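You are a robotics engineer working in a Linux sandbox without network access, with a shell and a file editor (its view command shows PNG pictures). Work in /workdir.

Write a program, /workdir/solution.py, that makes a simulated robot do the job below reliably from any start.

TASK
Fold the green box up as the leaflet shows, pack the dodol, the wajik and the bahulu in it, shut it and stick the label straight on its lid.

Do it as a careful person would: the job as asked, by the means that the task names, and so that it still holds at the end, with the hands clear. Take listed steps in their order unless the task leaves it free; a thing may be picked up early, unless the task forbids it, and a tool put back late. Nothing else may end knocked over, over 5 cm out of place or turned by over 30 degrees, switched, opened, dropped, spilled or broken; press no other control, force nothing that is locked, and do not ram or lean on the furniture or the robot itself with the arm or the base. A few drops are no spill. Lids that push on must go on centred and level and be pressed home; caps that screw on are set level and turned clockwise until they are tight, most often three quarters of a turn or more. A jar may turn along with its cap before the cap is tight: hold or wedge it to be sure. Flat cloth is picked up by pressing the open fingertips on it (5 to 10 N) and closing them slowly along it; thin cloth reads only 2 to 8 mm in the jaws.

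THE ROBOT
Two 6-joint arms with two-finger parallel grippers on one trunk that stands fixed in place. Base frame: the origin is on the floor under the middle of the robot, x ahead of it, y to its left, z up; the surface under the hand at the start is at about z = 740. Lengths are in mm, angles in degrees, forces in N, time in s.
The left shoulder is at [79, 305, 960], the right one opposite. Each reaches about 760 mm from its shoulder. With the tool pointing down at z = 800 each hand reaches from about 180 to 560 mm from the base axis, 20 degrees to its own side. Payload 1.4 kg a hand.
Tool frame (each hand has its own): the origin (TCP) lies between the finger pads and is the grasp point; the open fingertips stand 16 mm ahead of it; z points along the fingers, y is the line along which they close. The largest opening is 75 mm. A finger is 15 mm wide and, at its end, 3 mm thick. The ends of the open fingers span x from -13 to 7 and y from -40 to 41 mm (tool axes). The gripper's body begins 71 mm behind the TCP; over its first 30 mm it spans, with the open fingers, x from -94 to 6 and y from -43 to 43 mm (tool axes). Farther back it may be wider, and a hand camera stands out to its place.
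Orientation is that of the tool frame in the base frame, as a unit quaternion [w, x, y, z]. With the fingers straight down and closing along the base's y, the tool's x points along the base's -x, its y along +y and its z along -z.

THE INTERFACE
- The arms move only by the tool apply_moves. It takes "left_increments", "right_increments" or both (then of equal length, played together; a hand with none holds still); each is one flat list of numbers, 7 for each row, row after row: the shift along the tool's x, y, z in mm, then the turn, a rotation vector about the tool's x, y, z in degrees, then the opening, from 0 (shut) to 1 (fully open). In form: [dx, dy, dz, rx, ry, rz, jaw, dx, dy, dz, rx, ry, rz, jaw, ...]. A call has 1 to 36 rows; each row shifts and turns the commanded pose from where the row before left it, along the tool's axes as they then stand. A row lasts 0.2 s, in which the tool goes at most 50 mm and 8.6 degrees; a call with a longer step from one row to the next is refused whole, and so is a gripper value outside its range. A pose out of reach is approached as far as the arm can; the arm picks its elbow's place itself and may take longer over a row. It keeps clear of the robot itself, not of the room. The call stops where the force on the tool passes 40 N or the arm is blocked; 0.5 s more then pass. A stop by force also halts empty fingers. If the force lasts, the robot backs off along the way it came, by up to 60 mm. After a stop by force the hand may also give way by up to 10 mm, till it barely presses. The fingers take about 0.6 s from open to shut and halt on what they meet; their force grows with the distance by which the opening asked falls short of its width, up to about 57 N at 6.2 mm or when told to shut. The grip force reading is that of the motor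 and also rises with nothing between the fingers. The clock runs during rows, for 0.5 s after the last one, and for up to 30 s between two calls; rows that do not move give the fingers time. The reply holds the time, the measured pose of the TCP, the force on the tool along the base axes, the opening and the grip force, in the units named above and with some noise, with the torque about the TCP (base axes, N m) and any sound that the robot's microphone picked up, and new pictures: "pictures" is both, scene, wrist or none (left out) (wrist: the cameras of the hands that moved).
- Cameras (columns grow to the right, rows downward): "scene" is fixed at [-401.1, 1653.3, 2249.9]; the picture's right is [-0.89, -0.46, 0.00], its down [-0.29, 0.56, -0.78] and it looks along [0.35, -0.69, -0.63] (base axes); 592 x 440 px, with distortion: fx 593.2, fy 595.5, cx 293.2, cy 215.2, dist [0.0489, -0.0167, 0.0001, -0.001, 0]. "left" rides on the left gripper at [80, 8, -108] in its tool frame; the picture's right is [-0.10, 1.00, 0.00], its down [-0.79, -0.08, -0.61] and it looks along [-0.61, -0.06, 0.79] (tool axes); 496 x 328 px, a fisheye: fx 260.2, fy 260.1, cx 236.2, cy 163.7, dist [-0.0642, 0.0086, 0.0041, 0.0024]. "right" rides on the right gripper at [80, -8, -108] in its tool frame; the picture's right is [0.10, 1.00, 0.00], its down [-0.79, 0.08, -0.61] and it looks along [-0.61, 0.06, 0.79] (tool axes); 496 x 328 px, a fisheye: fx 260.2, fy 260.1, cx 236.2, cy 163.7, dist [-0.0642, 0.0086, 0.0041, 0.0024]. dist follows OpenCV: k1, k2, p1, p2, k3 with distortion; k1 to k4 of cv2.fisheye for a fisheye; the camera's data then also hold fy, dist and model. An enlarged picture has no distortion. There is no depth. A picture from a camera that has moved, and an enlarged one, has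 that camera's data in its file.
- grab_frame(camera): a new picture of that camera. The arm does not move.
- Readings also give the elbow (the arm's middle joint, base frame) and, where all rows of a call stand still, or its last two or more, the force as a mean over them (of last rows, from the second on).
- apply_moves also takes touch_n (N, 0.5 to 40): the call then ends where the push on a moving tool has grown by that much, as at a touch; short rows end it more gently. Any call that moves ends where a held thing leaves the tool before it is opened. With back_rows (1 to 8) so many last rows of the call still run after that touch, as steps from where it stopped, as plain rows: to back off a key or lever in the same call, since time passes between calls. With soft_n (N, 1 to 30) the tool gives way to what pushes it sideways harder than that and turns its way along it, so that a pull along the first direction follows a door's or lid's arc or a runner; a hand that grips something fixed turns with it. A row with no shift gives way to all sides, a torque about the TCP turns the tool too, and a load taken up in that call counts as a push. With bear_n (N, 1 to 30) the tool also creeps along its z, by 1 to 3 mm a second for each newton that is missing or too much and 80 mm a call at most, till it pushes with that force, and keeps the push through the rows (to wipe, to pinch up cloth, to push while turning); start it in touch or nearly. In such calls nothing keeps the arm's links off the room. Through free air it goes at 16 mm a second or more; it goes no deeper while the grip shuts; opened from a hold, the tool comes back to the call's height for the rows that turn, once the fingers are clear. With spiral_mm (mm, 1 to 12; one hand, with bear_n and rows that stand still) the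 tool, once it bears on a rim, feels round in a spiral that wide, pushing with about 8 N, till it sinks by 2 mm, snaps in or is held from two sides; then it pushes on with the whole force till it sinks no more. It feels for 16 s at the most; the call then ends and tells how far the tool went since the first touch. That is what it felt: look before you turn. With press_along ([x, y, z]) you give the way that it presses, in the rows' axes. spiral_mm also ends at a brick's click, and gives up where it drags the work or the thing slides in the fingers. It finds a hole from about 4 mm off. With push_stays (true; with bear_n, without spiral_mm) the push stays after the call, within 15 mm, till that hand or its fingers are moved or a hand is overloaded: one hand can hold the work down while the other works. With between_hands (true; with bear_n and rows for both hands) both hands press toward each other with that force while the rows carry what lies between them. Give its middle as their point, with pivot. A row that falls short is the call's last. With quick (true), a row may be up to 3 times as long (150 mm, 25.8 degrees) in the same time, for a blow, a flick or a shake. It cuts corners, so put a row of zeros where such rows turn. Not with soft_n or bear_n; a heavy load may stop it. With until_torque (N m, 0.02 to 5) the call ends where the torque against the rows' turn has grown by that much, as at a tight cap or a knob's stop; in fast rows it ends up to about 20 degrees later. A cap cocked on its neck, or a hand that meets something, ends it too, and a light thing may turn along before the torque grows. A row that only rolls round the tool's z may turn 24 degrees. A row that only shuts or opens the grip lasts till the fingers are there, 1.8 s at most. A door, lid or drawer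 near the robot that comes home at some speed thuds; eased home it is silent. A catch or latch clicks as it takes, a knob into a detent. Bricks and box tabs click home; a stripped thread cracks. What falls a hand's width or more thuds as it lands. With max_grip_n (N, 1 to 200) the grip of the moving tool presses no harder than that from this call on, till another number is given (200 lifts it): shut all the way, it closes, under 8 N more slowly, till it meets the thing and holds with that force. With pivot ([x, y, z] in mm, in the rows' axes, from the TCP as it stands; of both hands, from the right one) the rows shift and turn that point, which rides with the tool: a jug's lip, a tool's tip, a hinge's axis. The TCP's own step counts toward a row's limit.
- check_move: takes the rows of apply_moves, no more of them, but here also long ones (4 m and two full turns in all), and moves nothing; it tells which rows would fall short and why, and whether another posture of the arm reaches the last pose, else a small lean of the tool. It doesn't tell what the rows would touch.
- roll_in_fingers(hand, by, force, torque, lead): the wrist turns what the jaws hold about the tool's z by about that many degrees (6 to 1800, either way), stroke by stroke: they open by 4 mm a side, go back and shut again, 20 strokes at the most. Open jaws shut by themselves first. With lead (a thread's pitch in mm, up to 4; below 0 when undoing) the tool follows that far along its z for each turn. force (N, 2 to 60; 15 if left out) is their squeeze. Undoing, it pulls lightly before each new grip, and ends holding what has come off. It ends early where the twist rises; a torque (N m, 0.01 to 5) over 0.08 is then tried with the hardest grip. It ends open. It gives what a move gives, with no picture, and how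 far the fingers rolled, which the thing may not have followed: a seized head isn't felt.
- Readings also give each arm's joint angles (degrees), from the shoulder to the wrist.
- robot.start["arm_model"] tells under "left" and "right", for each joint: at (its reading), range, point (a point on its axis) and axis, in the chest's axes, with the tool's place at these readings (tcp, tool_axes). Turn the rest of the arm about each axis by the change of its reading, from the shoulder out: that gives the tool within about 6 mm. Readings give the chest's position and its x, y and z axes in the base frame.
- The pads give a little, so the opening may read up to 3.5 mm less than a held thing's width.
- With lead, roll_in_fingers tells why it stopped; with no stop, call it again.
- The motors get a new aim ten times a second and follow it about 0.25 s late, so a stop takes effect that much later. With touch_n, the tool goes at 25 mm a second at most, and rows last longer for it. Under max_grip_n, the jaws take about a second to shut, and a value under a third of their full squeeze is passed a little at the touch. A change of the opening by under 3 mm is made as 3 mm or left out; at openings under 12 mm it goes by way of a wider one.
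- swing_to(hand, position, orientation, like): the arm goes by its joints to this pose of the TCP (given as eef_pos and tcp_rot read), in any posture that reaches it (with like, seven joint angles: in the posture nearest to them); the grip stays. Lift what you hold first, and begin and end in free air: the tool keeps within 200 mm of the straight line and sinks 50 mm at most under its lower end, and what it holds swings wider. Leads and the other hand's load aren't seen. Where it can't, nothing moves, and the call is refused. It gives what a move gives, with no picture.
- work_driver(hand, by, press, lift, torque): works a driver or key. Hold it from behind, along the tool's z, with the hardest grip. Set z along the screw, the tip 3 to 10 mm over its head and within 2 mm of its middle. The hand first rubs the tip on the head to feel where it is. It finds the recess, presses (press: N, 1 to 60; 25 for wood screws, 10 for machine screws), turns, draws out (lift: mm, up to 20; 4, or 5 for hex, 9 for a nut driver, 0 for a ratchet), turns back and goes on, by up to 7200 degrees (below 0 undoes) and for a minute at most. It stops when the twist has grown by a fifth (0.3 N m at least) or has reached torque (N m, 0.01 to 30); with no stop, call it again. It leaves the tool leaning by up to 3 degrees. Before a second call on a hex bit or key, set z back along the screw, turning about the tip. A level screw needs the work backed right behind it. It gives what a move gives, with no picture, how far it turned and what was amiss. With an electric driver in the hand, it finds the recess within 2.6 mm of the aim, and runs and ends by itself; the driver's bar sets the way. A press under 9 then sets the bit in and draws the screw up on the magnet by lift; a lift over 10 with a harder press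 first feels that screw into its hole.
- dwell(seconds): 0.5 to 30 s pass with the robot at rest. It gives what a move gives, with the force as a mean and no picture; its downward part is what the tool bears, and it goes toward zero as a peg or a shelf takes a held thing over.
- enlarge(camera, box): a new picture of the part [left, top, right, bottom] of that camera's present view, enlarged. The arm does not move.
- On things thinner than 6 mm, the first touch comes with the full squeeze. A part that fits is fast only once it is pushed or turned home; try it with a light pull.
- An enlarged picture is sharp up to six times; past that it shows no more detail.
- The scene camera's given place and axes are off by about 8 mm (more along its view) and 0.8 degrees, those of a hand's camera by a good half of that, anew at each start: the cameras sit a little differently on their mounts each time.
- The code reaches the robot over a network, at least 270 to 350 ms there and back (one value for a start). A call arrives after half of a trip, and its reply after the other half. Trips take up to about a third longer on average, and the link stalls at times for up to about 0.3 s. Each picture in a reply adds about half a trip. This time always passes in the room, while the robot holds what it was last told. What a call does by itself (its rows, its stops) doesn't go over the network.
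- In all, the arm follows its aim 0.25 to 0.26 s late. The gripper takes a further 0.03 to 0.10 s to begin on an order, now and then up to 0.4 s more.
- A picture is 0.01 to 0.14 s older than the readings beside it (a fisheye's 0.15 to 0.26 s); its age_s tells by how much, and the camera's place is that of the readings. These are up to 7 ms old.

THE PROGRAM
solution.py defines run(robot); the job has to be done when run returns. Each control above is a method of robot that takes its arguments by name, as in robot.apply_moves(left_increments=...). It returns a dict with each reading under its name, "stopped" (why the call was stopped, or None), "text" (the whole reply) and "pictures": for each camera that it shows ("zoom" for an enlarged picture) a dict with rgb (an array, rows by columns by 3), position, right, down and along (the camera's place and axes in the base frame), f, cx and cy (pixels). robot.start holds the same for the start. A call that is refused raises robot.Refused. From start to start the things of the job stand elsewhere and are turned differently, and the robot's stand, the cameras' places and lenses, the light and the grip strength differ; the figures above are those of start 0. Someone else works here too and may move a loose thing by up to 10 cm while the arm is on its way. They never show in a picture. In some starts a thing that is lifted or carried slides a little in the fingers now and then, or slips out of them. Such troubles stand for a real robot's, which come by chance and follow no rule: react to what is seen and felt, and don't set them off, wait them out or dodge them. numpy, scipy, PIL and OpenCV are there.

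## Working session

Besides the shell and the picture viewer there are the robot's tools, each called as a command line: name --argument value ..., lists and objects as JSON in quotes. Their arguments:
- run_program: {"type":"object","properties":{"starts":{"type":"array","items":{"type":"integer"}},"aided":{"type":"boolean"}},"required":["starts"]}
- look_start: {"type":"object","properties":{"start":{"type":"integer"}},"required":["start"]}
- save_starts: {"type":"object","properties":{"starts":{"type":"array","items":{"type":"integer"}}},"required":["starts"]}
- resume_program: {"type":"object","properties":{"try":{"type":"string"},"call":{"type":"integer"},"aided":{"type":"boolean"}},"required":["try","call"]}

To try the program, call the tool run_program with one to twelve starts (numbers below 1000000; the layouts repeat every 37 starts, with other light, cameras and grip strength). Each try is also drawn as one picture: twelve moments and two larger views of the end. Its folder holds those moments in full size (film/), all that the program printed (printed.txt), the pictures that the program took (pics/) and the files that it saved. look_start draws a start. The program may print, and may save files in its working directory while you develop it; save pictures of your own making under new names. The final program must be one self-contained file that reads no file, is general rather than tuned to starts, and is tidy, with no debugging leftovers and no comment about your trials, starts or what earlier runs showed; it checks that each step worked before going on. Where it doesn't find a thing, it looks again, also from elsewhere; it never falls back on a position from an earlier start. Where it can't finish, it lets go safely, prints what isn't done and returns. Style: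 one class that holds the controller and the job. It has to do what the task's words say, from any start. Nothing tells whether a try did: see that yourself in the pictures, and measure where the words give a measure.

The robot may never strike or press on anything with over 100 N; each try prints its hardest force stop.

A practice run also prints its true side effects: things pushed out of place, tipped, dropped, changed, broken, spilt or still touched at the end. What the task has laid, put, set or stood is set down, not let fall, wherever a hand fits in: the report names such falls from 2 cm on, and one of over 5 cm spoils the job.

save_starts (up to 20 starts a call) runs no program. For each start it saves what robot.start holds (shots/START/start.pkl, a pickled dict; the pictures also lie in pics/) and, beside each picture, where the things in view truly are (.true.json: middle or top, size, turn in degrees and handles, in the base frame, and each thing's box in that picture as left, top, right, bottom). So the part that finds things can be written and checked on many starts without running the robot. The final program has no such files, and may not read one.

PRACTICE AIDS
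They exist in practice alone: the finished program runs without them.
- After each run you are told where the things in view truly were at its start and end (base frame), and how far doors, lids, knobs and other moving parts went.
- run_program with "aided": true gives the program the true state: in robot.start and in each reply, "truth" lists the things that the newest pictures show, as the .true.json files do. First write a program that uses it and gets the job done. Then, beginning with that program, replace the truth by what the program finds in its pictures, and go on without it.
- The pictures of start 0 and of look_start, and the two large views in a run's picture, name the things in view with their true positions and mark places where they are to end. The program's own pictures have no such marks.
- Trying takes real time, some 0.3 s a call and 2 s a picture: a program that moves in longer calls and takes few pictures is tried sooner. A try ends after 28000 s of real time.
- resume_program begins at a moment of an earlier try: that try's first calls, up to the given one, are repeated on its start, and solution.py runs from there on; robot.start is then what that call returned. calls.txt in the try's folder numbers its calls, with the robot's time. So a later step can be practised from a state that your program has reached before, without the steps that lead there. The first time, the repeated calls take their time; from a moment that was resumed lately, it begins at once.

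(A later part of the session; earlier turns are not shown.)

```bash
cd /workdir && python3 - <<'E'
import re
p='src/40_fold.py'; s=open(p).read()
s=s.replace('''        for side in HANDS if not steps else ():
            ears = [name for name in (side + " front ear", side + " back ear") if a[name] < 73]
            if ears:
                steps += [(0, self.push_step, name, 143, 10) for name in ears]
            elif a[side + " outer"] < 40:
''','''        if not steps:
            steps = [(0, self.push_step, name, 143, 10) for name in a if "ear" in name and a[name] < 73 and a[name.split()[0] + " outer"] < 20]
        for side in HANDS if not steps else ():
            if a[side + " outer"] < 40:
''')
s=s.replace('''        step.seconds, step.after = seconds, self.flap_at(name, rest)
        return step

    def fold(''','''        step.seconds, step.after = seconds, self.flap_at(name, rest)
        step.disturbs = [f"{h} front ear" for h in HANDS if name == "front"]
        return step

    def fold(''')
s=s.replace('''        step.seconds, step.after = seconds, after
        return step
''','''        step.seconds, step.after, step.disturbs = seconds, after, [f"{h} back ear" for h in HANDS]
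        return step
''')
s=s.replace('("front", 81, 148, 22)','("front", 79, 150, 24)')
open(p,'w').write(s)
p='ex/x2.py'; s=open(p).read()
s=s.replace('range(32)','range(52)')
open(p,'w').write(s)
E
./mk.sh x2; cat sim/go.py; cat sm.sh; (python3 sim/go.py 9 > /tmp/s9.log 2>&1 &) ; (python3 sim/go.py 0 > /tmp/s0.log 2>&1 &); sleep 420; ./sm.sh sim/out/run_start9/out.txt sim/out/run_start0/out.txt
```

```text
"""go.py start [file]: runs a program on my stand-in, in sim/out/run_startN"""
import sys, os, time
os.environ['OPENBLAS_NUM_THREADS'] = '1'; sys.path.insert(0, '/workdir/sim'); import sim, pickle
n = int(sys.argv[1]); src = open(sys.argv[2] if len(sys.argv) > 2 else '/workdir/solution.py').read()
d = f'/workdir/sim/out/run_start{n}'; os.makedirs(d, exist_ok=True); os.chdir(d); open('prog.py', 'w').write(src); sys.path.insert(0, d)
t = time.time(); import prog; r = sim.Robot(n); r.film = True
if hasattr(prog, 'OUT'): r.log = prog.OUT
try: prog.run(r)
finally: pickle.dump(r.frames, open('frames.pkl', 'wb')); print(n, 'robot', round(r.d.time), 's; real', round(time.time() - t), 's; calls', r.calls)
#!/bin/bash
# sm.sh file: one line per step
python3 - "$@" <<'PY'
import sys,re
for f in sys.argv[1:]:
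    print('#',f); cur=''
    for l in open(f):
        l=l.rstrip()
        if l.startswith('==='):
            print(cur[:260]); m=re.match(r'=== (.*) by (\w)\w+ t=(\d+)\S* cost (\S+) along (\[.*?\]) box (\[.*?\])(.*)',l); cur=f"{m[3]} {m[1]} {m[2]} {re.sub(r'[.]\d','',' '.join((m[6]+m[7]).split()))}"; n=None
        elif re.match(r'\[\d+\] (near|pinch|first|over)',l) and n is None: n=re.match(r'\[(\d+)',l)[1]; cur+=f' c{n}'
        elif 'look' in l and '~' in l and 'NEW' in l: cur+=' | '+' '.join(re.findall(r'\w+=\S+\)',l))
        elif 'NONE' in l: cur+=' NONE'
        elif any(k in l for k in ('SNAG','SIM ','STOPPED','SOUND','Error','DONE')): cur+=' !'+' '.join(l.split()).replace('SIM ','')[:70]
    print(cur[:400])
PY
# sim/out/run_start9/out.txt

90 lever left inner l [315 35. -86] c41 | li=20(19)
104 fold left inner 115 l [316 34 -86] c48 | lt=32(19) li=22(33)
117 lever right inner r [322 11 -86] c55 | lt=30(19) li=21(33) ri=20(20)
132 fold right inner 115 r [322 11 -86] c62 | lt=29(19) li=21(33) rt=23(21) ri=32(33)
145 lever tuck l [312 20 -83] c69 | tuck=19(19) lt=29(19) li=21(33)
165 fold tuck 155 l [312 20 -83] c78 | tuck=87(90) lt=29(19) li=21(33) rt=17(21) ri=28(33)
199 slide by left inner l [328 24. -83] to [ 285 7 -139] c87 | lt=22(20) li=31(33) rt=17(21) ri=28(33)
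216 lever left wing r [ 268 -4 -138] c94 | lw=22(19)
240 lever right wing r [ 270 -5 -139] c103 | rw=18(19)
258 fold left wing 152 l [ 269 -3 -138] c112 !t=289.9 call 115: left palm touches lid 9.0 | lw=20(21)
297 fold left wing 110 r [ 252 -7 -137] c122 | lw=53(56) ri=30(33)
318 slide by tuck r [ 234. -15. -138] to [ 254. -15. -138] c129 | tuck=87(90) ri=30(33)
333 lever front r [ 260 -14 -138] c136 | front=19(19) tuck=87(90) lw=52(56) ri=30(33)
352 fold right wing 110 r [ 261 -16 -138] c146 | ri=29(33) rw=53(54)
369 fold left wing 152 l [ 272 -1 -137] c154 | lw=85(88) ri=29(33)
411 push right wing r [ 258 10 -138] c165 | rw=81(84)
447 push right wing r [ 261 9 -136] c178 | rw=87(87)
489 fold front 110 l [ 263 8 -136. ] c189 !SNAG the flap is not in the fingers | front=32(33)
508 fold front 110 r [ 282 -17 -137] c198 | front=54(56) lw=84(88)
529 fold front 150 r [ 301 -29 -138] c205 | front=84(87) lfe=-6(-11) rfe=1(-11)
570 back left wing 148 r [ 301 -21 -138] c216 !t=614.9 call 222: right palm touches front 8.0 NONE | back=92(22) lid=-58(45)
627 slide by front r [ 274 -2. -146] to [ 294 -2. -146] c230 NONE NONE NONE | front=80(83) back=92(22) lid=-58(45) rfe=-7(-18) rw=83(87)
662 slide by front l [ 278 -5. -148] to [ 318 -5. -140] NONE c245 NONE | front=85(87) back=93(22) lid=-58(45) rfe=-7(-16) rw=83(87)
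682 slide by front l [ 281 -7 -150. ] to [ 301 -7 -134. ] NONE c253 | front=84(87) back=93(22) lid=-58(45) rfe=-7(-19) rw=83(87)
696 slide by front l [ 290. 0 -142] to [ 310. 0 -118] NONE c260 NONE NONE | front=85(87) back=95(22) lid=-56(45) rfe=-7(-17) rw=83(87)
725 push left front ear l [ 319 -8 -118] NONE c274 NONE NONE | back=95(22) lid=-56(45) lfe=71(70) rfe=-8(-17) rw=83(87)
778 push left front ear l [ 317 -12 -117] NONE !SNAG the right hand has no free way NONE NONE | back=95(22) lid=-56(45) lfe=70(70) rfe=-8(-17) rw=83(87)
809 push left front ear l [ 317 -12 -117] NONE !SNAG the right hand has no free way NONE NONE NONE NONE NONE NONE
862 slide by front l [ 317 -12 -117] to [ 357 -12 -109] NONE c324 NONE NONE NONE NONE NONE | front=88(87) back=95(22) lid=-56(45) rfe=-8(-17) rw=83(87)
912 push left front ear l [ 368 -11 -108] NONE c346 NONE NONE NONE NONE NONE NONE
983 push right front ear r [ 368 -11 -108] NONE c371 NONE NONE NONE NONE | back=95(22) lid=-56(45) rfe=36(36) rw=83(87)
1046 push right front ear r [ 365 -5 -105] NONE c393 NONE NONE NONE NONE NONE | back=94(22) lid=-56(45) rfe=67(67) rw=83(87)
1117 push right front ear r [ 366. -2 -107] NONE c419 NONE NONE NONE NONE NONE NONE !SNAG no step can be done with the box where it is NONE NONE NONE NONE NONE NONE !SNAG no step can be done with the box where it is NONE | back=94(22) lid=-58(45) rw=83(87) !SNAG no step can be done with the box where it is NONE NONE NONE NONE NONE NONE !SNAG no step can be done with the box where it is NONE NONE N
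# sim/out/run_start0/out.txt

82 lever left inner l [ 370 124 -135] c41 | li=20(19)
98 fold left inner 115 l [ 370 123 -135] c49 | lt=23(23) li=31(30)
111 lever tuck r [ 370 121 -134] c56 | tuck=19(19)
129 fold tuck 155 r [ 368 122 -135] c65 | tuck=87(90)
161 lever right inner l [ 381 126 -136] c75 | ri=21(20)
183 fold right inner 115 l [ 381 126 -136] c84 | tuck=86(90) rt=30(19) ri=26(34)
197 lever front r [ 398 138 -137. ] c92 | front=19(19) rt=30(19) ri=26(34)
221 fold front 150 r [ 399 138 -137. ] c101 | front=84(87) lfe=-4(-10) rt=29(19) ri=26(34)
263 slide by front l [ 399. 142 -137] to [377 156. 174] c111 | front=85(87) lfe=-4(-10) rt=29(19) ri=26(34)
284 lever left wing r [383 156 173] c118 | lw=18(19) rt=27(19) ri=25(34)
305 fold left wing 152 r [383 156 173] c128 | lw=20(20) rt=24(19) ri=27(34)
339 fold left wing 110 r [361 161 170] c137 | lt=20(23) lw=54(56) rt=24(19) ri=28(34)
353 push left wing r [339 173 167] c146 | lw=79(81) rt=24(19) ri=28(34)
391 push left wing r [332 167 162] c159 | lw=91(91) rt=22(19) ri=30(34)
436 slide by front l [331 166 161] to [405 168 169] c171 | front=85(87) rt=22(19) ri=30(34)
455 lever right wing r [399 169 168] c180 | ri=29(34) rw=20(20)
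477 fold right wing 110 r [401. 169 169. ] c190 | lw=87(91) ri=27(34) rw=57(57)
491 push right wing r [420 168 170] c199 | front=84(87) lw=87(91) rw=77(80)
531 push right wing r [423 165 173] c213 | front=84(87) lw=88(91) rw=85(88)
568 back left wing 148 l [423 164 174] !SNAG the right hand has no free way | back=1(-0) lid=0(-0)
585 back left wing 148 l [424 164. 174] !SNAG the right hand has no free way | back=4(-0) lid=-5(-0)
598 back left wing 148 l [423 166 174] !SNAG the right hand has no free way | back=1(-0) lid=-1(-0) lbe=-4(0)
612 back left wing 148 l [424 164 174] !SNAG the right hand has no free way | back=4(-0) lid=-5(-0)
626 back left wing 148 l [424 165 174] !SNAG the right hand has no free way | back=4(-0) lid=-6(-0) rbe=-3(-0)
636 back left wing 148 l [423 166. 174] !SNAG the right hand has no free way | front=84(87) back=2(-0) lid=-1(-0) lbe=-6(-0)
650 back left wing 148 l [424 164. 174] !SNAG the right hand has no free way | front=84(87) back=4(-0) lid=-5(-0) lbe=-6(0)
664 back left wing 148 l [423 165 174] !SNAG the right hand has no free way | back=2(-0) lid=-1(-0) lbe=-5(0)
678 back left wing 148 l [424 163 174] !SNAG the right hand has no free way | back=3(-0) lid=-4(-0) lbe=-5(-0)
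692 back left wing 148 l [423 165 174] !SNAG the right hand has no free way | back=1(-0) lid=-0(-0) lbe=-5(0)
707 back left wing 148 l [424 164. 174] !SNAG the right hand has no free way | back=4(-0) lid=-5(-0)
721 back left wing 148 l [425. 164 174] !SNAG the right hand has no free way | back=4(-0) lid=-5(-0) rbe=-3(-0)
730 back left wing 148 l [424 165 174] !SNAG the right hand has no free way | back=2(-0) lid=-1(-0) lbe=-5(-0)
744 back left wing 148 l [424 163 174] !SNAG the right hand has no free way | back=4(-0) lid=-5(-0)
758 back left wing 148 l [425 164 174] !SNAG the right hand has no free way | back=3(-0) lid=-5(-0) rbe=-4(-0)
768 slide by front l [424 165 174] to [431. 164. 166] c315 | front=84(87) rbe=-3(0)
783 back left wing 148 l [428 165 166] !SNAG the right hand has no free way | back=0(-0) lid=-0(-0)
799 back left wing 148 l [427 165 166] !SNAG the right hand has no free way | back=3(-0) lid=-4(-0)
809 back left wing 148 l [428. 166 166] !SNAG the right hand has no free way | back=1(-0) lid=-1(-0)
823 back left wing 148 l [427 166 166] !SNAG the right hand has no free way !SNAG the left hand has no free way NONE NONE | back=91(-0) lid=-58(-0)
853 push left front ear l [427. 166 166] !SNAG the right hand has no free way !SNAG the right hand has no free way NONE
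```

```bash
cd /workdir && pkill -f sim/go.py; grep -n -A22 "=== back left wing" sim/out/run_start9/out.txt | head -40; cat sim/film.py; wc -l sim/*.py
```

```text
179:=== back left wing 148 by right t=570.2 cost -60 along [-2.4  0.1 -9.7] box [ 301.8  -21.3 -138.3] 
180-  look right [213] hits 339 0.74 misfit 0 place [ 302.1  -21.3 -138.3]   0.1s
181-[216] pinch x1.00 t=584.7 | r tip[-82.  174.1  26.2] err[0.2 2.  5. ] F[ 0.7 -0.5  4.5] w2.3 B299,-35,742,-137,0 fw=87.4 lfe=-10.9 liw=33.2 llw=104.1 lwt=20.1 rfe=-10.5 riw=33.0 rlw=86.9 rwt=21.4 tf=90.2
182-[217] first x1.00 t=587.5 | r tip[-68.7 112.7  97.2] err[13.6 -1.  -4.9] F[ 8.9 10.6  3.7] w2.1 B285,-24,742,-142,0 bw=47.0 fw=87.0 lfe=-10.9 liw=33.2 llw=103.6 lwt=20.2 l=-9.8 rfe=-8.6 riw=33.0 rlw=86.9 rwt=21.4 tf=90.3
183-[218] second x0.97 t=589.5 | r tip[-68.4  74.7 104.7] err[13.9 19.7 -1.4] F[ 6.6 16.  12.1] w2.8 B281,-21,741,-143,0 bw=54.5 fw=86.8 lfe=-10.9 liw=33.2 llw=104.7 lwt=20.2 l=9.2 rfe=-10.0 riw=33.0 rlw=86.9 rwt=21.4 tf=90.3
184-[219] third x1.10 t=591.1 | r tip[-67.5  72.5  80.7] err[14.8 49.5 -7.7] F[ 2.1 20.  13.9] w2.7 B280,-20,741,-143,0 bw=29.8 fw=87.9 lfe=-10.9 liw=33.2 llw=103.3 lwt=20.4 l=51.2 rfe=-8.6 riw=33.0 rlw=87.0 rwt=21.4 tf=90.4
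185-   SIM t=614.9 call 222: right palm touches front 8.0
186-[222] leave x1.23 t=617.7 | r tip[-83.8  68.7 160.6] err[-1.4 -1.8  4.7] F[-0.1  1.8 -3. ] w34.0 B269,-14,741,-146,0 bw=22.3 fw=79.2 lfe=-10.9 liw=33.2 llw=87.6 lwt=20.1 l=45.3 rfe=-5.7 riw=33.0 rlw=86.9 rwt=21.4 tf=90.4
187-  look right [224] NONE 1.6s
188-  look right [227] hits 186 0.57 misfit 0 place [ 274.3   -2.  -146.7] NEW back=92(22)~1.2 lid=-58(45)~1.9 1.6s
189-steps 5.0s ['push left front ear', 'push left back ear', 'push right front ear', 'push right back ear']
190-=== slide by front by right t=627.8 cost -33 along [  0.   0. -10.] box [ 274.3   -2.  -146.7] to [ 294.3   -2.  -146.7]
191-  look right [229] hits 162 0.55 misfit 0 place [ 274.2   -1.8 -146.7]  back=92(22)~1.8 lid=-58(45)~2.9 0.5s
192-[230] pinch x1.00 t=635.7 | r tip[-46.6 -55.1  45.8] err[-1.7 -0.8  6.9] F[-10.   -5.8   3.4] w2.6 B269,-13,741,-146,0 bw=22.3 fw=89.4 lfe=-10.9 liw=33.2 llw=87.6 lwt=19.7 l=45.3 rfe=-38.0 riw=33.0 rlw=86.9 rwt=21.4 tf=90.4
193-[232] leave x1.00 t=639.6 | r tip[-45.9 -58.3  98.6] err[-0.9 -4.2  4.9] F[ 2.4 -0.  -3.2] w34.0 B271,-15,742,-148,1 bw=22.2 fw=88.3 lfe=-10.9 liw=33.2 llw=87.6 lwt=19.7 l=45.3 rfe=-14.8 riw=33.0 rlw=86.9 row=0.9 rwt=21.4 tf=90.4
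194-  look right [233] NONE 1.4s
195-  look right [235] NONE 1.6s
196-  look left [238] NONE 1.7s
197-  look right [241] hits 248 0.71 misfit 1 place [ 278.7   -5.  -148.9] NEW front=80(83)~0.5 back=92(22)~1.5 lid=-58(45)~2.5 rfe=-7(-18)~1.9 rw=83(87)~1.1 0.2s
198-steps 5.0s ['push left front ear', 'push left back ear', 'push right front ear', 'push right back ear']
199-=== slide by front by left t=662.7 cost -33 along [  0.   0. -10.] box [ 278.7   -5.  -148.9] to [ 318.7   -5.  -140.9]
200-  look left [244] NONE 0.4s
201-[245] pinch x1.00 t=674.7 | l tip[-45.3 -51.5  38.8] err[-0.3  2.6  0.1] F[ 1.9 -7.8  4.2] w2.8 B275,-19,741,-149,0 bw=22.2 fw=90.1 lfe=-10.9 liw=33.2 llw=87.6 lwt=19.7 l=45.3 rfe=-34.0 riw=33.0 rlw=86.9 rwt=21.4 tf=90.3
"""film.py start calls [fx,fy,fz] [f]"""
import sys, pickle; sys.path.insert(0, '/workdir/sim'); from sim import *
n = int(sys.argv[1]); r = Robot(n); F = dict(pickle.load(open(f'/workdir/sim/out/run_start{n}/frames.pkl', 'rb'))); ims = []
frm = eval(sys.argv[3]) if len(sys.argv) > 3 else (330, 330, 300)
for c in eval(sys.argv[2]):
    r.d.qpos[:] = F[c]; mj.mj_forward(r.m, r.d); im = r.snap(frm, f=float(sys.argv[4]) if len(sys.argv) > 4 else 480).copy(); cv2.putText(im, str(c), (4, 16), 0, .55, (255, 255, 0), 1); ims.append(im)
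while len(ims) % 3: ims.append(ims[0] * 0)
cv2.imwrite('/workdir/v/f.png', np.vstack([np.hstack(ims[i:i + 3]) for i in range(0, len(ims), 3)])[..., ::-1])
    8 sim/film.py
    9 sim/go.py
   22 sim/par.py
  186 sim/sim.py
  225 total
```

```bash
cd /workdir && cat sim/sim.py
```

```text
"""My own rough stand-in for the robot, for catching logic errors. Units inside MuJoCo: m."""
import glob, json, pickle, os, sys, time
import mujoco as mj
exec(''.join(open(f).read() for f in sorted(glob.glob('/workdir/src/[0-2]*.py'))))
from scipy.spatial import ConvexHull
def S(v): return ' '.join('%.6g' % x for x in np.ravel(v))
def PQ(M): q = Rotation.from_matrix(M[:3, :3]).as_quat(); return f'pos="{S(M[:3, 3] / 1e3)}" quat="{S(q[[3, 0, 1, 2]])}"'
def cube(lo, hi): return np.array([(x, y, z) for x in (lo[0], hi[0]) for y in (lo[1], hi[1]) for z in (lo[2], hi[2])], float)
def prism(o, z0, z1): return np.array([(*p, z) for p in o for z in (z0, z1)], float)
TN = lambda n: 'green box ' + {'front': 'front wall', 'back': 'back wall', 'tuck': 'tuck flap'}.get(n, n.replace('inner', 'inner wall').replace('outer', 'outer wall').replace('top', 'wall top').replace('wing', 'lid wing'))
exec(open('/workdir/sim/par.py').read())
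class Refused(Exception): pass
class Robot:
    Refused = Refused
    def __init__(s, start):
        n = start % 37; s.rng = R = np.random.default_rng(start)
        s.st0 = st = pickle.load(open(f'/workdir/shots/{n}/start.pkl', 'rb')); s.P = P = Packer(SimpleNamespace(start=st))
        T = {t['name']: t for f in glob.glob(f'/workdir/shots/{n}/pics/*.true.json') for t in json.load(open(f))['things']}
        s.meshes, s.polys, s.warned = [], [], {}
        def geom(body, name, V, rgb, mu=.5, mass=None, ct=(1, 1), extra=''):
            V = np.array(V, float); H = ConvexHull(V); k = len(s.meshes); s.meshes.append(f'<mesh name="m{k}" vertex="{S(V[H.vertices] / 1e3)}"/>')
            if rgb is not None:
                for eq in np.unique(H.equations.round(4), axis=0):
                    F = V[abs(V @ eq[:3] + eq[3]) < .06]; c = F.mean(0); u = unit(F[0] - c); F = F[np.argsort(np.arctan2((F - c) @ np.cross(eq[:3], u), (F - c) @ u))]
                    s.polys.append((body, F, eq[:3], np.array(rgb, float)))
            lo, hi = V.min(0), V.max(0); isbox = abs(H.volume - np.prod(hi - lo)) < 1e-3 * H.volume
            shape = f'type="box" pos="{S((lo + hi) / 2e3)}" size="{S((hi - lo) / 2e3)}"' if isbox else f'type="mesh" mesh="m{k}"'
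            return f'<geom name="{name}#{k}" {shape} friction="{mu} .005 .0001" mass="{mass if mass is not None else H.volume * 1e-9 * CARD_DENSITY}" contype="{ct[0]}" conaffinity="{ct[1]}" {extra}/>'
        X_ = '<geom name="table#" type="plane" pos="0 0 .74" size="2 2 .1" friction=".55 .005 .0001" contype="1" conaffinity="7"/>'
        s.polys.append(('world', cube((120, -900, 740), (1000, 900, 740))[[0, 2, 6, 4]], Z, np.array((165, 165, 170.))))
        X_ += geom('world', 'plate', cube(PLATE[0], PLATE[1]), (45, 45, 50), ct=(1, 7))
        lab = T.get('label', dict(centre=[400, -380, 815], yaw=-90)); s.label0 = L = planar(*lab['centre'][:2], lab['yaw'], 815)
        s.feeder = F = L @ shift(FEEDER_OFF)
        for V, rgb in FEEDER: X_ += geom('world', 'feeder', carry(F, V), rgb, ct=(1, 7))
        s.leaflet = LF = planar(*LEAFLETS.get(n, (720, 0, 0)))
        for V, rgb in LEAFLET: X_ += geom('world', 'leaflet', carry(LF, V), rgb, ct=(1, 7))
        s.err, act, eq = {}, '', ''
        for h in HANDS:
            a = P.arms[h]; s.err[h] = e = R.normal(0, 1, 24) * np.r_[[2.2] * 6, .5, .5, .5, 10, 10, 3, .3, .3, .3, 3, 2.5, 5, [0] * 6] + ARM_MEAN
            X_ += f'<body {PQ(P.base(a, e))}>'
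            for i in range(6):
                X_ += f'<body name="{h}{i}" gravcomp="1"><inertial pos="{S(a.points[min(i + 1, 5)] / 1e3)}" mass="{(.3, .6, .6, .3, .2, .5)[i]}" diaginertia=".002 .002 .002"/><joint name="{h}{i}" pos="{S(a.points[i] / 1e3)}" axis="{S(a.axes[i])}" damping="{(6, 6, 5, .7, .7, .6)[i]}" armature="{(.03, .03, .03, .005, .005, .005)[i]}" frictionloss="{DEAD_BAND[i] / SOFTNESS[i] * R.uniform(.8, 1.25)}" solimpfriction=".99 .999 .001"/>'
                act += f'<position name="{h}{i}" joint="{h}{i}" kp="{np.degrees(1 / (SOFTNESS[i] * R.uniform(.96, 1.04) + GIVE[i]))}"/>'
            X_ += f'<body name="{h}" {PQ(a.tool)} gravcomp="1">'; D = (38, 38, 42); c = (2, 1 + 4)
            X_ += geom(h, h + ' palm', cube((-94, -43, -108), (6, 43, -86)), D, mass=.1, ct=c) + geom(h, h + ' motor', prism([(-44 + 28.5 * cos(k), 28.5 * sin(k)) for k in range(0, 360, 45)], -211, -108), D, mass=.1, ct=c)
            X_ += geom(h, h + ' camera', cube((74, 8 * SIDE[h] - 11, -147), (97, 8 * SIDE[h] + 11, -125)), None, mass=.02, ct=c) + geom(h, h + ' stalk', cube((-20, -4, -146), (80, 4, -138)), None, mass=.02, ct=c)
            for sg in (1, -1):
                b = f'{h}f{sg}'; m = np.array((1, sg, 1))
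                X_ += f'<body name="{b}" gravcomp="1"><joint name="{b}" type="slide" axis="0 {sg} 0" range="-.001 .0375" damping="60" armature=".5"/>'
                lv = lambda z, x, t: [(u, v, z) for u in (x, 6.3) for v in (.3, t)]
                X_ += geom(b, h + ' finger', np.array(lv(0, -7, 2.7) + lv(-28, -28, 7)) * m, D, MU_FINGER, .02, c, 'priority="1" solimp=".99 .999 .0005"') + geom(b, h + ' finger', np.array(lv(-28, -28, 7) + lv(-74, -62, 24.5)) * m, D, MU_FINGER, .02, c, 'priority="1" solimp=".99 .999 .0005"')
                X_ += geom(b, h + ' pad', np.array([(u, v, z) for z, x in ((-.5, -6.5), (-PAD, -6.5 - .7 * PAD)) for u in (x, 6) for v in (0, 1)]) * m, None, MU_PAD, .005, c, 'priority="2" condim="4" solimp=".99 .999 .0005"') + '</body>'
            X_ += '</body>' * 8; eq += f'<joint joint1="{h}f1" joint2="{h}f-1" solref=".004 1" solimp=".99 .999 .001"/>'
            act += f'<position name="{h}jaw" joint="{h}f1" kp="36000" forcerange="-80 80"/>'
        G = (38, 98, 62)
        def panel(name):
            p = P.panels[name]; o = p.outline; x = f'<body name="{name}">' if p.parent else f'<body name="floor" {PQ(planar(*T["green box"]["centre"][:2], T["green box"]["yaw"]))}><freejoint/>'
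            if p.parent:
                x += f'<joint name="{name}" pos="{S(p.hinge / 1e3)}" axis="{S(p.axis)}" range="{LIMITS[0]} {LIMITS[1]}" damping=".002" armature="2e-5" stiffness=".1" solreflimit=".004 1"/>'
            if name == 'front': parts = [cube((-97, -117.3, 0), (-11, -54.1, 3)), cube((11, -117.3, 0), (97, -54.1, 3)), cube((-11, -107, 0), (11, -54.1, 3))]
            elif name == 'floor': parts = [cube((-98.3, -54.1, 0), (98.3, 54.1, 3))]
            elif 'inner' in name: parts = [prism(np.clip(o, -INNER_END, INNER_END), 0, 3)]
            else: parts = [prism(o, 0, 3)]
            x += ''.join(geom(name, name, V, G, MU_CARD, ct=(4, 7)) for V in parts)
            if name == 'floor':
                for sx in (1, -1):
                    for sy in (1, -1): s.polys.append((name, np.c_[np.array(SLOT[:4]) * (sx, sy), [3.05] * 4], Z, np.array((110, 112, 115.))))
            if 'inner' in name:
                for sy in (1, -1): s.polys += [(name, np.array([(x_ * p.way[0], y * sy, z) for x_, y in ((INNER_END, 18.5), (232, 18.5), (232, 38.5), (INNER_END, 38.5))]), Z * np.sign(z - 1), np.array(G, float)) for z in (0, 3)]
            return x + ''.join(panel(k) for k, v in P.panels.items() if v.parent == name) + '</body>'
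        X_ += panel('floor')
        for i, (k, rgb, m) in enumerate((('dodol', (70, 42, 28), .08), ('wajik', (205, 165, 60), .07), ('bahulu', (150, 35, 45), .02))):
            t = T.get(k, dict(centre=[300 + 110 * i, 480], yaw=40 * i))
            X_ += f'<body name="{k}" {PQ(planar(*t["centre"][:2], t["yaw"], 749.1))}><freejoint/>' + geom(k, k, cube((-23, -42.5, -9), (23, 42.5, 9)), rgb, .6, m, (4, 7)) + '</body>'
            s.polys.append((k, cube((-17, -19, 9.1), (17, 19, 9.1))[[0, 2, 6, 4]], Z, np.array((215, 212, 200.))))
        X_ += f'<body name="label" {PQ(L)}><freejoint/><inertial pos="0 0 0" mass=".002" diaginertia="1e-5 1e-5 1e-5"/>' + geom('label', 'label', cube((-30, -40, 0.1), (30, 40, .7)), (225, 220, 205), .8, .002, (4, 3)) + '</body>'
        eq += '<weld name="feed" body1="label" solref=".02 1"/><weld name="stick" body1="lid" body2="label" active="false"/>'
        for h in HANDS: eq += f'<connect name="{h} tab" body1="{h} inner" body2="floor" anchor="0 0 0" active="false" solref=".005 1"/>'
        s.m = m = mj.MjModel.from_xml_string(f'<mujoco><compiler angle="degree" autolimits="true"/><option timestep=".002" integrator="implicitfast" cone="elliptic" impratio="{IMPRATIO}"><flag multiccd="enable"/></option><default><geom solref=".005 1" solimp=".95 .99 .001"/></default><asset>{"".join(s.meshes)}</asset><worldbody>{X_}</worldbody><equality>{eq}</equality><actuator>{act}</actuator></mujoco>')
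        s.d = d = mj.MjData(m); s.ja = {h: np.array([m.joint(f'{h}{i}').qposadr[0] for i in range(6)]) for h in HANDS}
        s.cn = list(P.panels)[1:]; s.cj = np.array([m.joint(k).id for k in s.cn]); s.ca = m.jnt_qposadr[s.cj]
        s.clen = np.array([P.panels[k].length for k in s.cn]) * R.uniform(.8, 1.25); s.rest = np.zeros(len(s.cn)); s.peak = np.zeros(len(s.cn))
        s.cmd, s.aim, s.jaw, s.grip, s.jawnow, s.hist, s.sounds, s.frames = {}, {}, dict.fromkeys(HANDS, 1.), dict.fromkeys(HANDS, 57.), dict.fromkeys(HANDS, 1.), [], [], []
        for h in HANDS:
            s.cmd[h] = P.read_pose(h) @ shift(0, 0, -TIP); s.aim[h] = q = P.joints(h); d.qpos[s.ja[h]] = np.radians(q - P.arms[h].at + s.offset(h, q))
            for sg in (1, -1): d.joint(f'{h}f{sg}').qpos = .0375
        s.rays = {}; s.gname = [m.geom(i).name.split('#')[0] for i in range(m.ngeom)]; s.pinch = {}; s.cpu = time.process_time(); s.calls = 0; s.hooks = []
        s.idle(.5); s.start = dict(s.reply(HANDS), arm_model=st['arm_model']); s.start['pictures']['scene'] = st['pictures']['scene']
    def __getstate__(s): return {k: v for k, v in s.__dict__.items() if k not in ('P', 'rays', 'frames')}
    def __setstate__(s, v): s.__dict__.update(v); s.P = Packer(SimpleNamespace(start=s.st0)); s.rays = {}; s.frames = []; s.cpu = time.process_time()
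    def offset(s, h, q): return s.err[h][:6] + s.err[h][18:] * s.P.torques(s.P.arms[h], q)
    def q(s, h): q = np.degrees(s.d.qpos[s.ja[h]]) + s.P.arms[h].at; i = s.m.actuator(h + '0').id; return q - s.offset(h, q - s.err[h][:6]) + GIVE * s.d.actuator_force[i:i + 6]
    def B(s, name): b = s.d.body(name); return pose(b.xmat.reshape(3, 3), b.xpos * 1e3)
    def warn(s, k, v=0):
        if v >= s.warned.get(k, -1) * 1.5 + .5 or k not in s.warned: s.warned[k] = v; print(f'   SIM t={s.d.time:.1f} call {s.calls}: {k} {v:.1f}', file=s.log if hasattr(s, 'log') else sys.stdout)
    def force(s, h):
        F = np.zeros(3); f = np.zeros(6)
        for i, c in enumerate(s.d.contact):
            a, b = (s.gname[g] for g in c.geom); pa, pb = (x.split()[0] == h and x.split()[-1] in ('finger', 'pad', 'palm', 'motor', 'camera', 'stalk') for x in (a, b))
            if pa == pb: continue
            mj.mj_contactForce(s.m, s.d, i, f); F += c.frame.reshape(3, 3).T @ f[:3] * (1 if pb else -1); own, oth = (b, a) if pb else (a, b)
            if f[0] > .2 and (own.split()[-1] not in ('finger', 'pad') or oth in ('plate', 'feeder', 'leaflet')): s.warn(f'{own} touches {oth}', f[0])
        return F
    def felt(s, h):
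        i = s.m.actuator(h + '0').id; M, pts, ax = s.P.chain(s.P.arms[h], s.q(h)); J = np.c_[np.cross(ax, M[:3, 3] - pts) / 1e3, ax]
        return -np.linalg.solve(J, s.d.actuator_force[i:i + 6] - s.m.dof_damping[s.ja[h]] * s.d.qvel[s.ja[h]])[:3]
    def tick(s):
        m, d = s.m, s.d; s.hist = (s.hist + [dict(s.aim)])[-9:]
        for h in HANDS:
            q = s.hist[0][h]; i = m.actuator(h + '0').id; d.ctrl[i:i + 6] = np.radians(q - s.P.arms[h].at + s.offset(h, q))
            s.jawnow[h] += np.clip(s.jaw[h] - s.jawnow[h], -1, 1).clip(*np.array((-1, 1)) * .02 / (.6 if s.grip[h] > 50 else 1)); w = d.joint(h + 'f1').qpos[0]
            d.ctrl[i + 6] = max(s.jawnow[h] * .0375 - (.0032 if s.jawnow[h] < .005 else 0), w - 2 * s.grip[h] / 36000 - .0001); s.jawnow[h] = max(s.jawnow[h], w / .0375 - .1) if w > .0035 else s.jawnow[h]
        crease(s, np.degrees(d.qpos[s.ca]), .02); extras(s)
        mj.mj_step(m, d, 10)
    def idle(s, t):
        for _ in range(int(t / .02 + .5)): s.tick()
    def lag(s): t = time.process_time() - s.cpu; s.calls += 1; s.idle(.16 + min(t, 2)); [f(s) for f in s.hooks]
    def apply_moves(s, left_increments=None, right_increments=None, max_grip_n=None, pictures=None, touch_n=None, quick=False):
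        rows = {h: np.reshape(r, (-1, 7)) for h, r in zip(HANDS, (left_increments, right_increments)) if r is not None}; s.lag(); stopped = None; more = {}
        for h, r in rows.items():
            if len(r) > 36 or norm(r[:, :3]).max() > 50 * (1 + 2 * quick) or norm(r[:, 3:6]).max() > 8.6 * (1 + 2 * quick) or r[:, 6].min() < 0 or r[:, 6].max() > 1: raise Refused('bad rows')
            if max_grip_n: s.grip[h] = min(max_grip_n, 57)
        F0 = {h: s.felt(h) for h in rows}
        for i in range(len(r)):
            a0, a1 = dict(s.aim), {}
            for h, r in rows.items():
                s.cmd[h] = s.cmd[h] @ motion(r[i, [3, 4, 5, 0, 1, 2]]); a1[h], spare = s.P.solve(s.P.arms[h], s.cmd[h] @ shift(0, 0, TIP)); s.jaw[h] = r[i, 6]
                if spare < -3: s.warn(h + ' out of reach', -spare)
            for h in rows:
                c = s.P.balls(h, a1[h], s.jaw[h] * 75); o = OTHER[h]; c2 = s.P.balls(o, a1.get(o, s.aim[o]), s.jaw[o] * 75); rad = r2 = s.P.radii
                g = (box_distance(c, *PLATE) - rad).min(), (norm(c[:, None] - c2) - rad[:, None] - r2).min()
                if g[0] < 20: s.warn(h + ' near plate', 20 - g[0])
                if g[1] < 22: s.warn('arms near', 22 - g[1])
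            n = 10 if not touch_n else max(10, int(max(norm(r[i, :3]) for r in rows.values()) * 2))
            for k in range(n):
                for h in rows: s.aim[h] = a0[h] + (a1[h] - a0[h]) * (k + 1) / n
                s.tick()
            [s.force(h) for h in rows]; F = {h: s.felt(h) for h in rows}
            if any(norm(F[h]) > 40 or (touch_n and norm(F[h] - F0[h]) > touch_n) for h in rows):
                stopped = 'force'
                for h in rows: s.aim[h] = s.q(h); s.cmd[h] = s.P.chain(s.P.arms[h], s.aim[h])[0] @ shift(0, 0, -TIP)
                break
        s.idle(.66); return s.reply(list(rows) if pictures in ('wrist', 'both') else (), stopped)
    def dwell(s, seconds): s.lag(); s.idle(seconds); return s.reply(())
    def grab_frame(s, camera): s.lag(); r = s.reply([camera]); s.idle(.3); s.cpu = time.process_time(); return r
    def reply(s, cams, stopped=None):
        r = {'stopped': stopped, 't': round(s.d.time, 1), 'chest position': [0, 0, 960.], 'pictures': {}, 'text': ''}
        for h in HANDS:
            M = s.P.chain(s.P.arms[h], s.q(h))[0]; q = Rotation.from_matrix(M[:3, :3]).as_quat(); w = s.d.joint(h + 'f1').qpos[0] * 2e3
            r.update({h + '_eef_pos': carry(M, (0, 0, -TIP)).round(1).tolist(), h + '_tcp_rot': q[[3, 0, 1, 2]].round(3).tolist(), h + '_wrist_force': (s.felt(h) + s.rng.normal(0, .3, 3)).round(1).tolist(), h + '_grip_width': round(max(w, 0), 1), h + '_gripper_force': abs(s.d.actuator(h + 'jaw').force[0]) / 2})
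            if h in cams:
                c = dict(s.st0['pictures'][h]); E = M @ s.P.arms[h].mount; c.update(position=E[:3, 3], right=E[:3, 0], down=E[:3, 1], along=E[:3, 2])
                c['rgb'] = s.render(s.B(h) @ s.P.arms[h].mount @ motion(s.err[h][12:18]), c, h); r['pictures'][h] = c
        if s.sounds: r['sound'] = ', '.join(s.sounds); s.sounds = []
        r['truth'] = [dict(name=TN(k), now=v) for k, v in zip(s.cn, np.degrees(s.d.qpos[s.ca]))]
        for k in ('floor', 'dodol', 'wajik', 'bahulu', 'label'):
            M = s.B(k); r['truth'].append(dict(name='green box' if k == 'floor' else k, centre=(M[:3, 3] + Z * 1.5 * (k == 'floor')).tolist(), yaw=heading(M), tilt=round(np.degrees(np.arccos(min(1, M[2, 2]))))))
        if getattr(s, 'film', False): s.frames.append((s.calls, s.d.qpos.copy()))
        s.cpu = time.process_time(); return r
    def render(s, E, cam, key, size=(496, 328), over=2):
        w, h = size[0] * over, size[1] * over
        if key not in s.rays:
            uv = (np.stack(np.meshgrid(np.arange(w), np.arange(h)), -1) + .5) / over - .5; p = (uv - (cam['cx'], cam['cy'])) / (cam['f'], cam.get('fy', cam['f'])); r = norm(p) + 1e-9
            if cam.get('model') == 'fisheye':
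                t = np.linspace(0, 1.6, 400); k = cam['dist']; t = np.interp(r, t * (1 + t**2 * (k[0] + t**2 * (k[1] + t**2 * (k[2] + t**2 * k[3])))), t)
            else: t = np.arctan(r)
            s.rays[key] = np.dstack([p * (np.sin(t) / r)[..., None], np.cos(t)]).astype(np.float32)
        rays = s.rays[key]; img = np.full((h, w, 3), 90, np.uint8); zb = np.full((h, w), 1e9, np.float32); Ei = inv(E); Ms = {}
        for body, F, n, rgb in s.polys:
            if body not in Ms: Ms[body] = s.B(body)
            M = Ei @ Ms[body]; V = F @ M[:3, :3].T + M[:3, 3]; nc = M[:3, :3] @ n; dd = nc @ V[0]
            if dd >= 0 or V[:, 2].max() < 5: continue
            V2 = np.roll(V, -1, 0); x0, y0, x1, y1 = 0, 0, w, h
            if V[:, 2].min() > 5:
                px = (project(cam, V + (V2 - V) * np.linspace(0, 1, 7)[:, None, None]).reshape(-1, 2) + .5) * over
                (x0, y0), (x1, y1) = np.clip(px.min(0) - 4, 0, (w, h)).astype(int), np.clip(px.max(0) + 5, 0, (w, h)).astype(int)
                if x1 <= x0 or y1 <= y0: continue
            N = np.cross(V, V2); N *= np.sign(N @ V.mean(0))[:, None]; D = rays[y0:y1, x0:x1] @ np.c_[nc, N.T].astype(np.float32)
            t = np.float32(dd) / np.minimum(D[..., 0], -1e-6); ok = t < zb[y0:y1, x0:x1]
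            for k in range(1, D.shape[2]): ok &= D[..., k] >= 0
            nw = Ms[body][:3, :3] @ n; zb[y0:y1, x0:x1][ok] = t[ok]; img[y0:y1, x0:x1][ok] = np.clip(rgb * (.62 + .3 * max(0, nw @ unit((.3, .2, .9))) + .12 * abs(nw @ unit((-.6, .7, .2)))), 0, 255)
        img = cv2.resize(img, size, interpolation=cv2.INTER_AREA).astype(np.float32)
        return np.clip(cv2.GaussianBlur(img, (0, 0), .6) + s.rng.normal(0, 2, img.shape), 0, 255).astype(np.uint8)
    def snap(s, frm=(-120, 420, 330), size=(420, 320), f=480):
        c = s.B('floor')[:3, 3] + (0, 0, 60); al = unit(-np.array(frm, float)); rt = unit(np.cross(al, Z))
        return s.render(pose(np.c_[rt, np.cross(al, rt), al], c + frm), dict(f=f, cx=size[0] / 2, cy=size[1] / 2), ('s', size, f), size, 1)
```

```bash
cd /workdir && cat sim/par.py; cat > t2.py <<'E'
from dry import *
p=load(0); p.box_places=[np.r_[423,164,174.]]
for h in HANDS: p.angles.update({h+' top':22,h+' inner':31,h+' wing':88})
p.angles.update(tuck=88,front=85)
def put(h,g,j):
    a=p.arms[h]; a.goal=g; a.q=p.motor_angles(h,g)[0]; a.jaw=j
for h in HANDS: put(h,pose(aimed(-Z, (-1, -0.3 * SIDE[h], 0)), (260, 420 * SIDE[h], 930)),75)
for r,s in p.folding_steps():
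    j=p.arrange(s,p.box)
    if not j: print(s.title,None); continue
    g=p.box@s.goals[j.index,0]; put(j.hand,g,36); H=j.holder; g2=p.box@H.step.goals[H.index,0]
    print(s.title,j.hand,g[:3,3],g[:3,2]*10,g[:3,0]*10,'holder',g2[:3,3],g2[:3,2]*10,g2[:3,0]*10,p.motor_angles(H.hand,g2)[0],p.arms[H.hand].q)
    print(p.route(H.hand,g2,0) is not None)
    for jaw in (0,75):
        b=p.body(H.hand,p.motor_angles(H.hand,g2)[0],jaw); print(jaw,p.room(b),p.apart(b,p.stance(j.hand)),p.gap(b[1],p.box_slabs()))
E
python3 t2.py
```

```text
CARD_DENSITY, MU_CARD, MU_FINGER, MU_PAD, PAD, IMPRATIO, LIMITS, INNER_END = 190, .5, .55, 1.0, 30, 10, (-100, 170), 227.5
FEEDER_OFF = (0, 42.5, -75)
FEEDER = [(cube((-59, -59, 0), (59, 61, 74.9)), (50, 52, 58))]
LEAFLETS = {}
LEAFLET = [(carry(swing(np.zeros(3), Y, 25.), cube((0, -150, 0), (4, 150, 220))), (200, 200, 195))]
def crease(s, a, dt):
    p = s.peak = np.clip(s.peak, a - 15, a + 15); s.peak += (a - p) * dt / 17 * (abs(a - .6 * p) > .4 * abs(p) + 6)
    s.m.qpos_spring[s.ca] = np.radians(.6 * s.peak) if not RATCHET else np.radians(ratchet(s, a, dt)); s.m.jnt_stiffness[s.cj] = 2.3e-3 * s.clen
RATCHET = True
def ratchet(s, a, dt):
    r = s.rest
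    r = np.where(a > r, np.maximum(r, .6 * (a - 15)), np.where(a < 0, np.minimum(r, .6 * (a + 15)), r))
    r = r + np.where(a > 0, np.maximum(.6 * a - r, 0), np.minimum(.6 * a - r, 0)) * dt / 17 * (abs(a - r) > 4)
    s.rest = r; return r
def extras(s):
    m, d = s.m, s.d
    for h in HANDS:
        e = m.equality(h + ' tab').id
        if not d.eq_active[e]:
            p = np.array([-SIDE[h] * 227.5, 0, 1.5]); w = carry(inv(s.B('floor')) @ s.B(h + ' inner'), p)
            if abs(w[0]) > 89 and w[2] < 9 and abs(w[0]) < 100:
                m.eq_data[e, :3] = p / 1e3; m.eq_data[e, 3:6] = w / 1e3; d.eq_active[e] = 1; s.sounds.append('click')
back left wing 148 None
back right wing 148 None
```

```bash
cd /workdir && cat > t2.py <<'E'
from dry import *
p=load(0); p.box_places=[np.r_[423,164,174.]]; p.obstacles={}
L=pickle.load(open('sim/out/run_start0/log.pkl','rb')) if os.path.exists('sim/out/run_start0/log.pkl') else None
for h in HANDS: p.angles.update({h+' top':22,h+' inner':31,h+' wing':88})
p.angles.update(tuck=88,front=85)
def put(h,g,j):
    a=p.arms[h]; a.goal=g; a.q=p.motor_angles(h,g)[0]; a.jaw=j
for pl in ([423,164,174],[400,150,174],[400,100,174],[400,0,-90],[300,-20,-138],[380,50,-120]):
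  p.box_places=[np.array(pl,float)]
  for r,s in p.folding_steps():
    for h in HANDS: put(h,pose(aimed(-Z, (-1, -0.3 * SIDE[h], 0)), (260, 420 * SIDE[h], 930)),75)
    j=p.arrange(s,p.box)
    if not j: print(pl,s.title,None); continue
    g=p.box@s.goals[j.index,0]; put(j.hand,g,36); H=j.holder; g2=p.box@H.step.goals[H.index,0]
    print(pl,s.title,j.hand,g[:3,3],g[:3,2]*10,g[:3,0]*10,'holder',g2[:3,3],g2[:3,2]*10,g2[:3,0]*10,p.motor_angles(H.hand,g2)[0],p.route(H.hand,g2,0) is not None)
    for jaw in (0,75):
        b=p.body(H.hand,p.motor_angles(H.hand,g2)[0],jaw); print('   ',jaw,p.room(b).round(),p.apart(b,p.stance(j.hand)).round(),p.gap(b[1],p.box_slabs()).round(),end='')
    print()
E
python3 t2.py; grep -A6 "=== back left" sim/out/run_start0/out.txt | head -20
```

```text
[423, 164, 174] back left wing 148 None
[423, 164, 174] back right wing 148 None
[400, 150, 174] back left wing 148 None
[400, 150, 174] back right wing 148 None
[400, 100, 174] back left wing 148 None
[400, 100, 174] back right wing 148 None
[400, 0, -90] back left wing 148 left [578.  87. 822.] [ 5. -0. -9.] [-9. -0. -5.] holder [ 365. -143.  778.] [  0.  -0. -10.] [-7.  7. -0.] [ 21.  31. 110.  40.  90.  66.] True
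    0 99.0 158.0 13.0    75 99.0 158.0 11.0
[400, 0, -90] back right wing 148 right [578. -87. 822.] [ 5.  0. -9.] [-9. -0. -5.] holder [365. 143. 778.] [  0.   0. -10.] [-7. -7. -0.] [ 21.  31. 110.  40.  90.  66.] True
    0 99.0 158.0 13.0    75 99.0 158.0 11.0
[300, -20, -138] back left wing 148 None
[300, -20, -138] back right wing 148 None
[380, 50, -120] back left wing 148 None
[380, 50, -120] back right wing 148 None
=== back left wing 148 by left t=568.4 cost -53 along [-2.4  1.6 -9.6] box [423.3 164.5 174.6] 
  look left [224] hits 277 0.78 misfit 2 place [423.7 164.4 174.4]  front=84(87)~0.9 lw=88(91)~0.6 0.1s
SNAG the right hand has no free way
  look left [228] hits 328 0.78 misfit 2 place [424.6 164.  174.3] NEW back=1(-0)~1.1 lid=0(-0)~1.4 0.2s
steps 0.4s ['back left wing 148', 'back right wing 148']
=== back left wing 148 by left t=585.0 cost -65 along [-2.3  3.2 -9.2] box [424.6 164.  174.3] 
  look left [230] hits 195 0.88 misfit 1 place [424.4 164.3 174.3]   0.1s
SNAG the right hand has no free way
  look left [234] hits 196 0.82 misfit 0 place [423.1 166.5 174.6] NEW back=4(-0)~2.2 lid=-5(-0)~2.6 0.2s
steps 0.4s ['back left wing 148', 'back right wing 148']
=== back left wing 148 by left t=598.8 cost -52 along [-2.4  1.3 -9.6] box [423.1 166.5 174.6] 
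  look left [236] hits 260 0.70 misfit 1 place [424.  165.5 174.4]  lbe=-5(-0)~3.5 0.2s
SNAG the right hand has no free way
  look left [240] hits 318 0.76 misfit 2 place [424.5 164.1 174.4] NEW back=1(-0)~1.1 lid=-1(-0)~1.5 lbe=-4(0)~4.3 0.3s
steps 0.4s ['back left wing 148', 'back right wing 148']
=== back left wing 148 by left t=612.7 cost -65 along [-2.4  1.7 -9.6] box [424.5 164.1 174.4] 
  look left [242] hits 193 0.79 misfit 2 place [424.5 164.7 174.4]   0.1s
SNAG the right hand has no free way
  look left [246] hits 232 0.84 misfit 0 place [424.8 165.2 174.3] NEW back=4(-0)~2.1 lid=-5(-0)~2.5 0.2s
steps 0.4s ['back left wing 148', 'back right wing 148']
```

```bash
cd /workdir && python3 - <<'E'
p='src/30_plan.py'; s=open(p).read()
s=s.replace('''                bodies = np.array([holder.body[1] for holder in holders])[:, None]
                for job in found:
                    gaps = self.apart(job.body[::3], bodies).min(1)
                    costs = np.array([holder.cost for holder in holders]) - np.minimum(gaps, 25) + 99 * (gaps < margin)
''','''                bodies = np.array([holder.body[1] for holder in holders])[:, None]
                spots = step.holders.goals[[holder.index for holder in holders], 1, None, :3, 3]
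                for job in found:
                    gaps = self.apart(job.body[::3], bodies).min(1)
                    twist = abs(np.cross(step.goals[job.index, :, :3, 3] - spots, step.forces)[..., 2]).max(1)
                    costs = (np.array([holder.cost for holder in holders]) + twist / 50
                             - np.minimum(gaps, 20) + 99 * (gaps < margin))
''')
open(p,'w').write(s)
p='ex/x2.py'; s=open(p).read()
s=s[:s.index('def experiment')]+'''def checkpoint(p, k):
    if hasattr(p.robot.r, 'err'):
        v, p.views = p.views, []; log = p.robot.r.__dict__.pop('log', None)
        pickle.dump((p.__dict__ | dict(robot=None), p.robot.r, p.robot.n), open(f'ck{k}.pkl', 'wb')); p.views = v; p.robot.r.log = log
def experiment(p, first=0):
    if not first: start_up(p)
    snags = 0
    for k in range(first, 52):
        checkpoint(p, k); t = time.time(); steps = p.folding_steps()
        if not steps: say('TRAY DONE'); break
        say(f'steps {k} {time.time() - t:.1f}s', [s.title for r, s in steps][:6])
        try: p.advance(steps)
        except Snag as e: p.recover(e); p.inspect('left', {}); snags += 1
        if snags > 2 or sum(p.failures.values()) > 5 or abs(p.now('back') - p.angles['back']) > 30 or p.reply['t'] > LIMIT: break
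LIMIT = 1000
'''
open(p,'w').write(s)
open('sim/go.py','w').write('''"""go.py start [checkpoint]: runs solution.py on my stand-in, in sim/out/run_startN"""
import sys, os, time
os.environ['OPENBLAS_NUM_THREADS'] = '1'; sys.path.insert(0, '/workdir/sim'); import sim, pickle, traceback
n = int(sys.argv[1]); src = open('/workdir/solution.py').read()
d = f'/workdir/sim/out/run_start{n}'; os.makedirs(d, exist_ok=True); os.chdir(d); open('prog.py', 'w').write(src); sys.path.insert(0, d)
t = time.time(); import prog
if len(sys.argv) > 2:
    k = int(sys.argv[2]); state, r, calls = pickle.load(open(f'ck{k}.pkl', 'rb')); p = prog.Dev(r); p.__dict__.update({a: b for a, b in state.items() if a not in ('robot', 'panels', 'edges', 'hand', 'fingers', 'radii', 'rim')}); p.robot.n = calls
else: r = sim.Robot(n)
r.film = True; r.log = prog.OUT
try: prog.experiment(p, k) if len(sys.argv) > 2 else prog.run(r)
except Exception: prog.say(traceback.format_exc())
finally: pickle.dump(r.frames, open('frames.pkl', 'wb')); print(n, 'robot', round(r.d.time), 's; real', round(time.time() - t), 's; calls', r.calls)
''')
E
./mk.sh x2; (python3 sim/go.py 9 > /tmp/s9.log 2>&1 &) ; (python3 sim/go.py 0 > /tmp/s0.log 2>&1 &); sleep 60; cat /tmp/s9.log; tail -3 sim/out/run_start9/out.txt; ls sim/out/run_start9; python3 dry.py "[1]"
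```

```text
  look right [122] hits 314 0.85 misfit 0 place [ 406.7   38.9 -175.9] NEW lw=20(19)~1.4 rt=26(21)~7.2 ri=27(35)~8.0 0.2s
steps 11 0.3s ['fold left wing 152', 'fold left wing 152', 'fold left wing 110', 'fold left wing 110', 'fold left wing 92', 'fold left wing 92']
=== fold left wing 152 by right t=302.8 cost -33 along [  0.   0. -10.] box [ 406.7   38.9 -175.9] 
ck0.pkl
ck1.pkl
ck10.pkl
ck11.pkl
ck2.pkl
ck3.pkl
ck4.pkl
ck5.pkl
ck6.pkl
ck7.pkl
ck8.pkl
ck9.pkl
frames.pkl
log.pkl
out.txt
prog.py
1 [222. 133. -87.] ok 28 steps 5 slides 66s >281,134,-88 >311,116,-73 >364,49,-39 >369,84,38 >356,71,71
```

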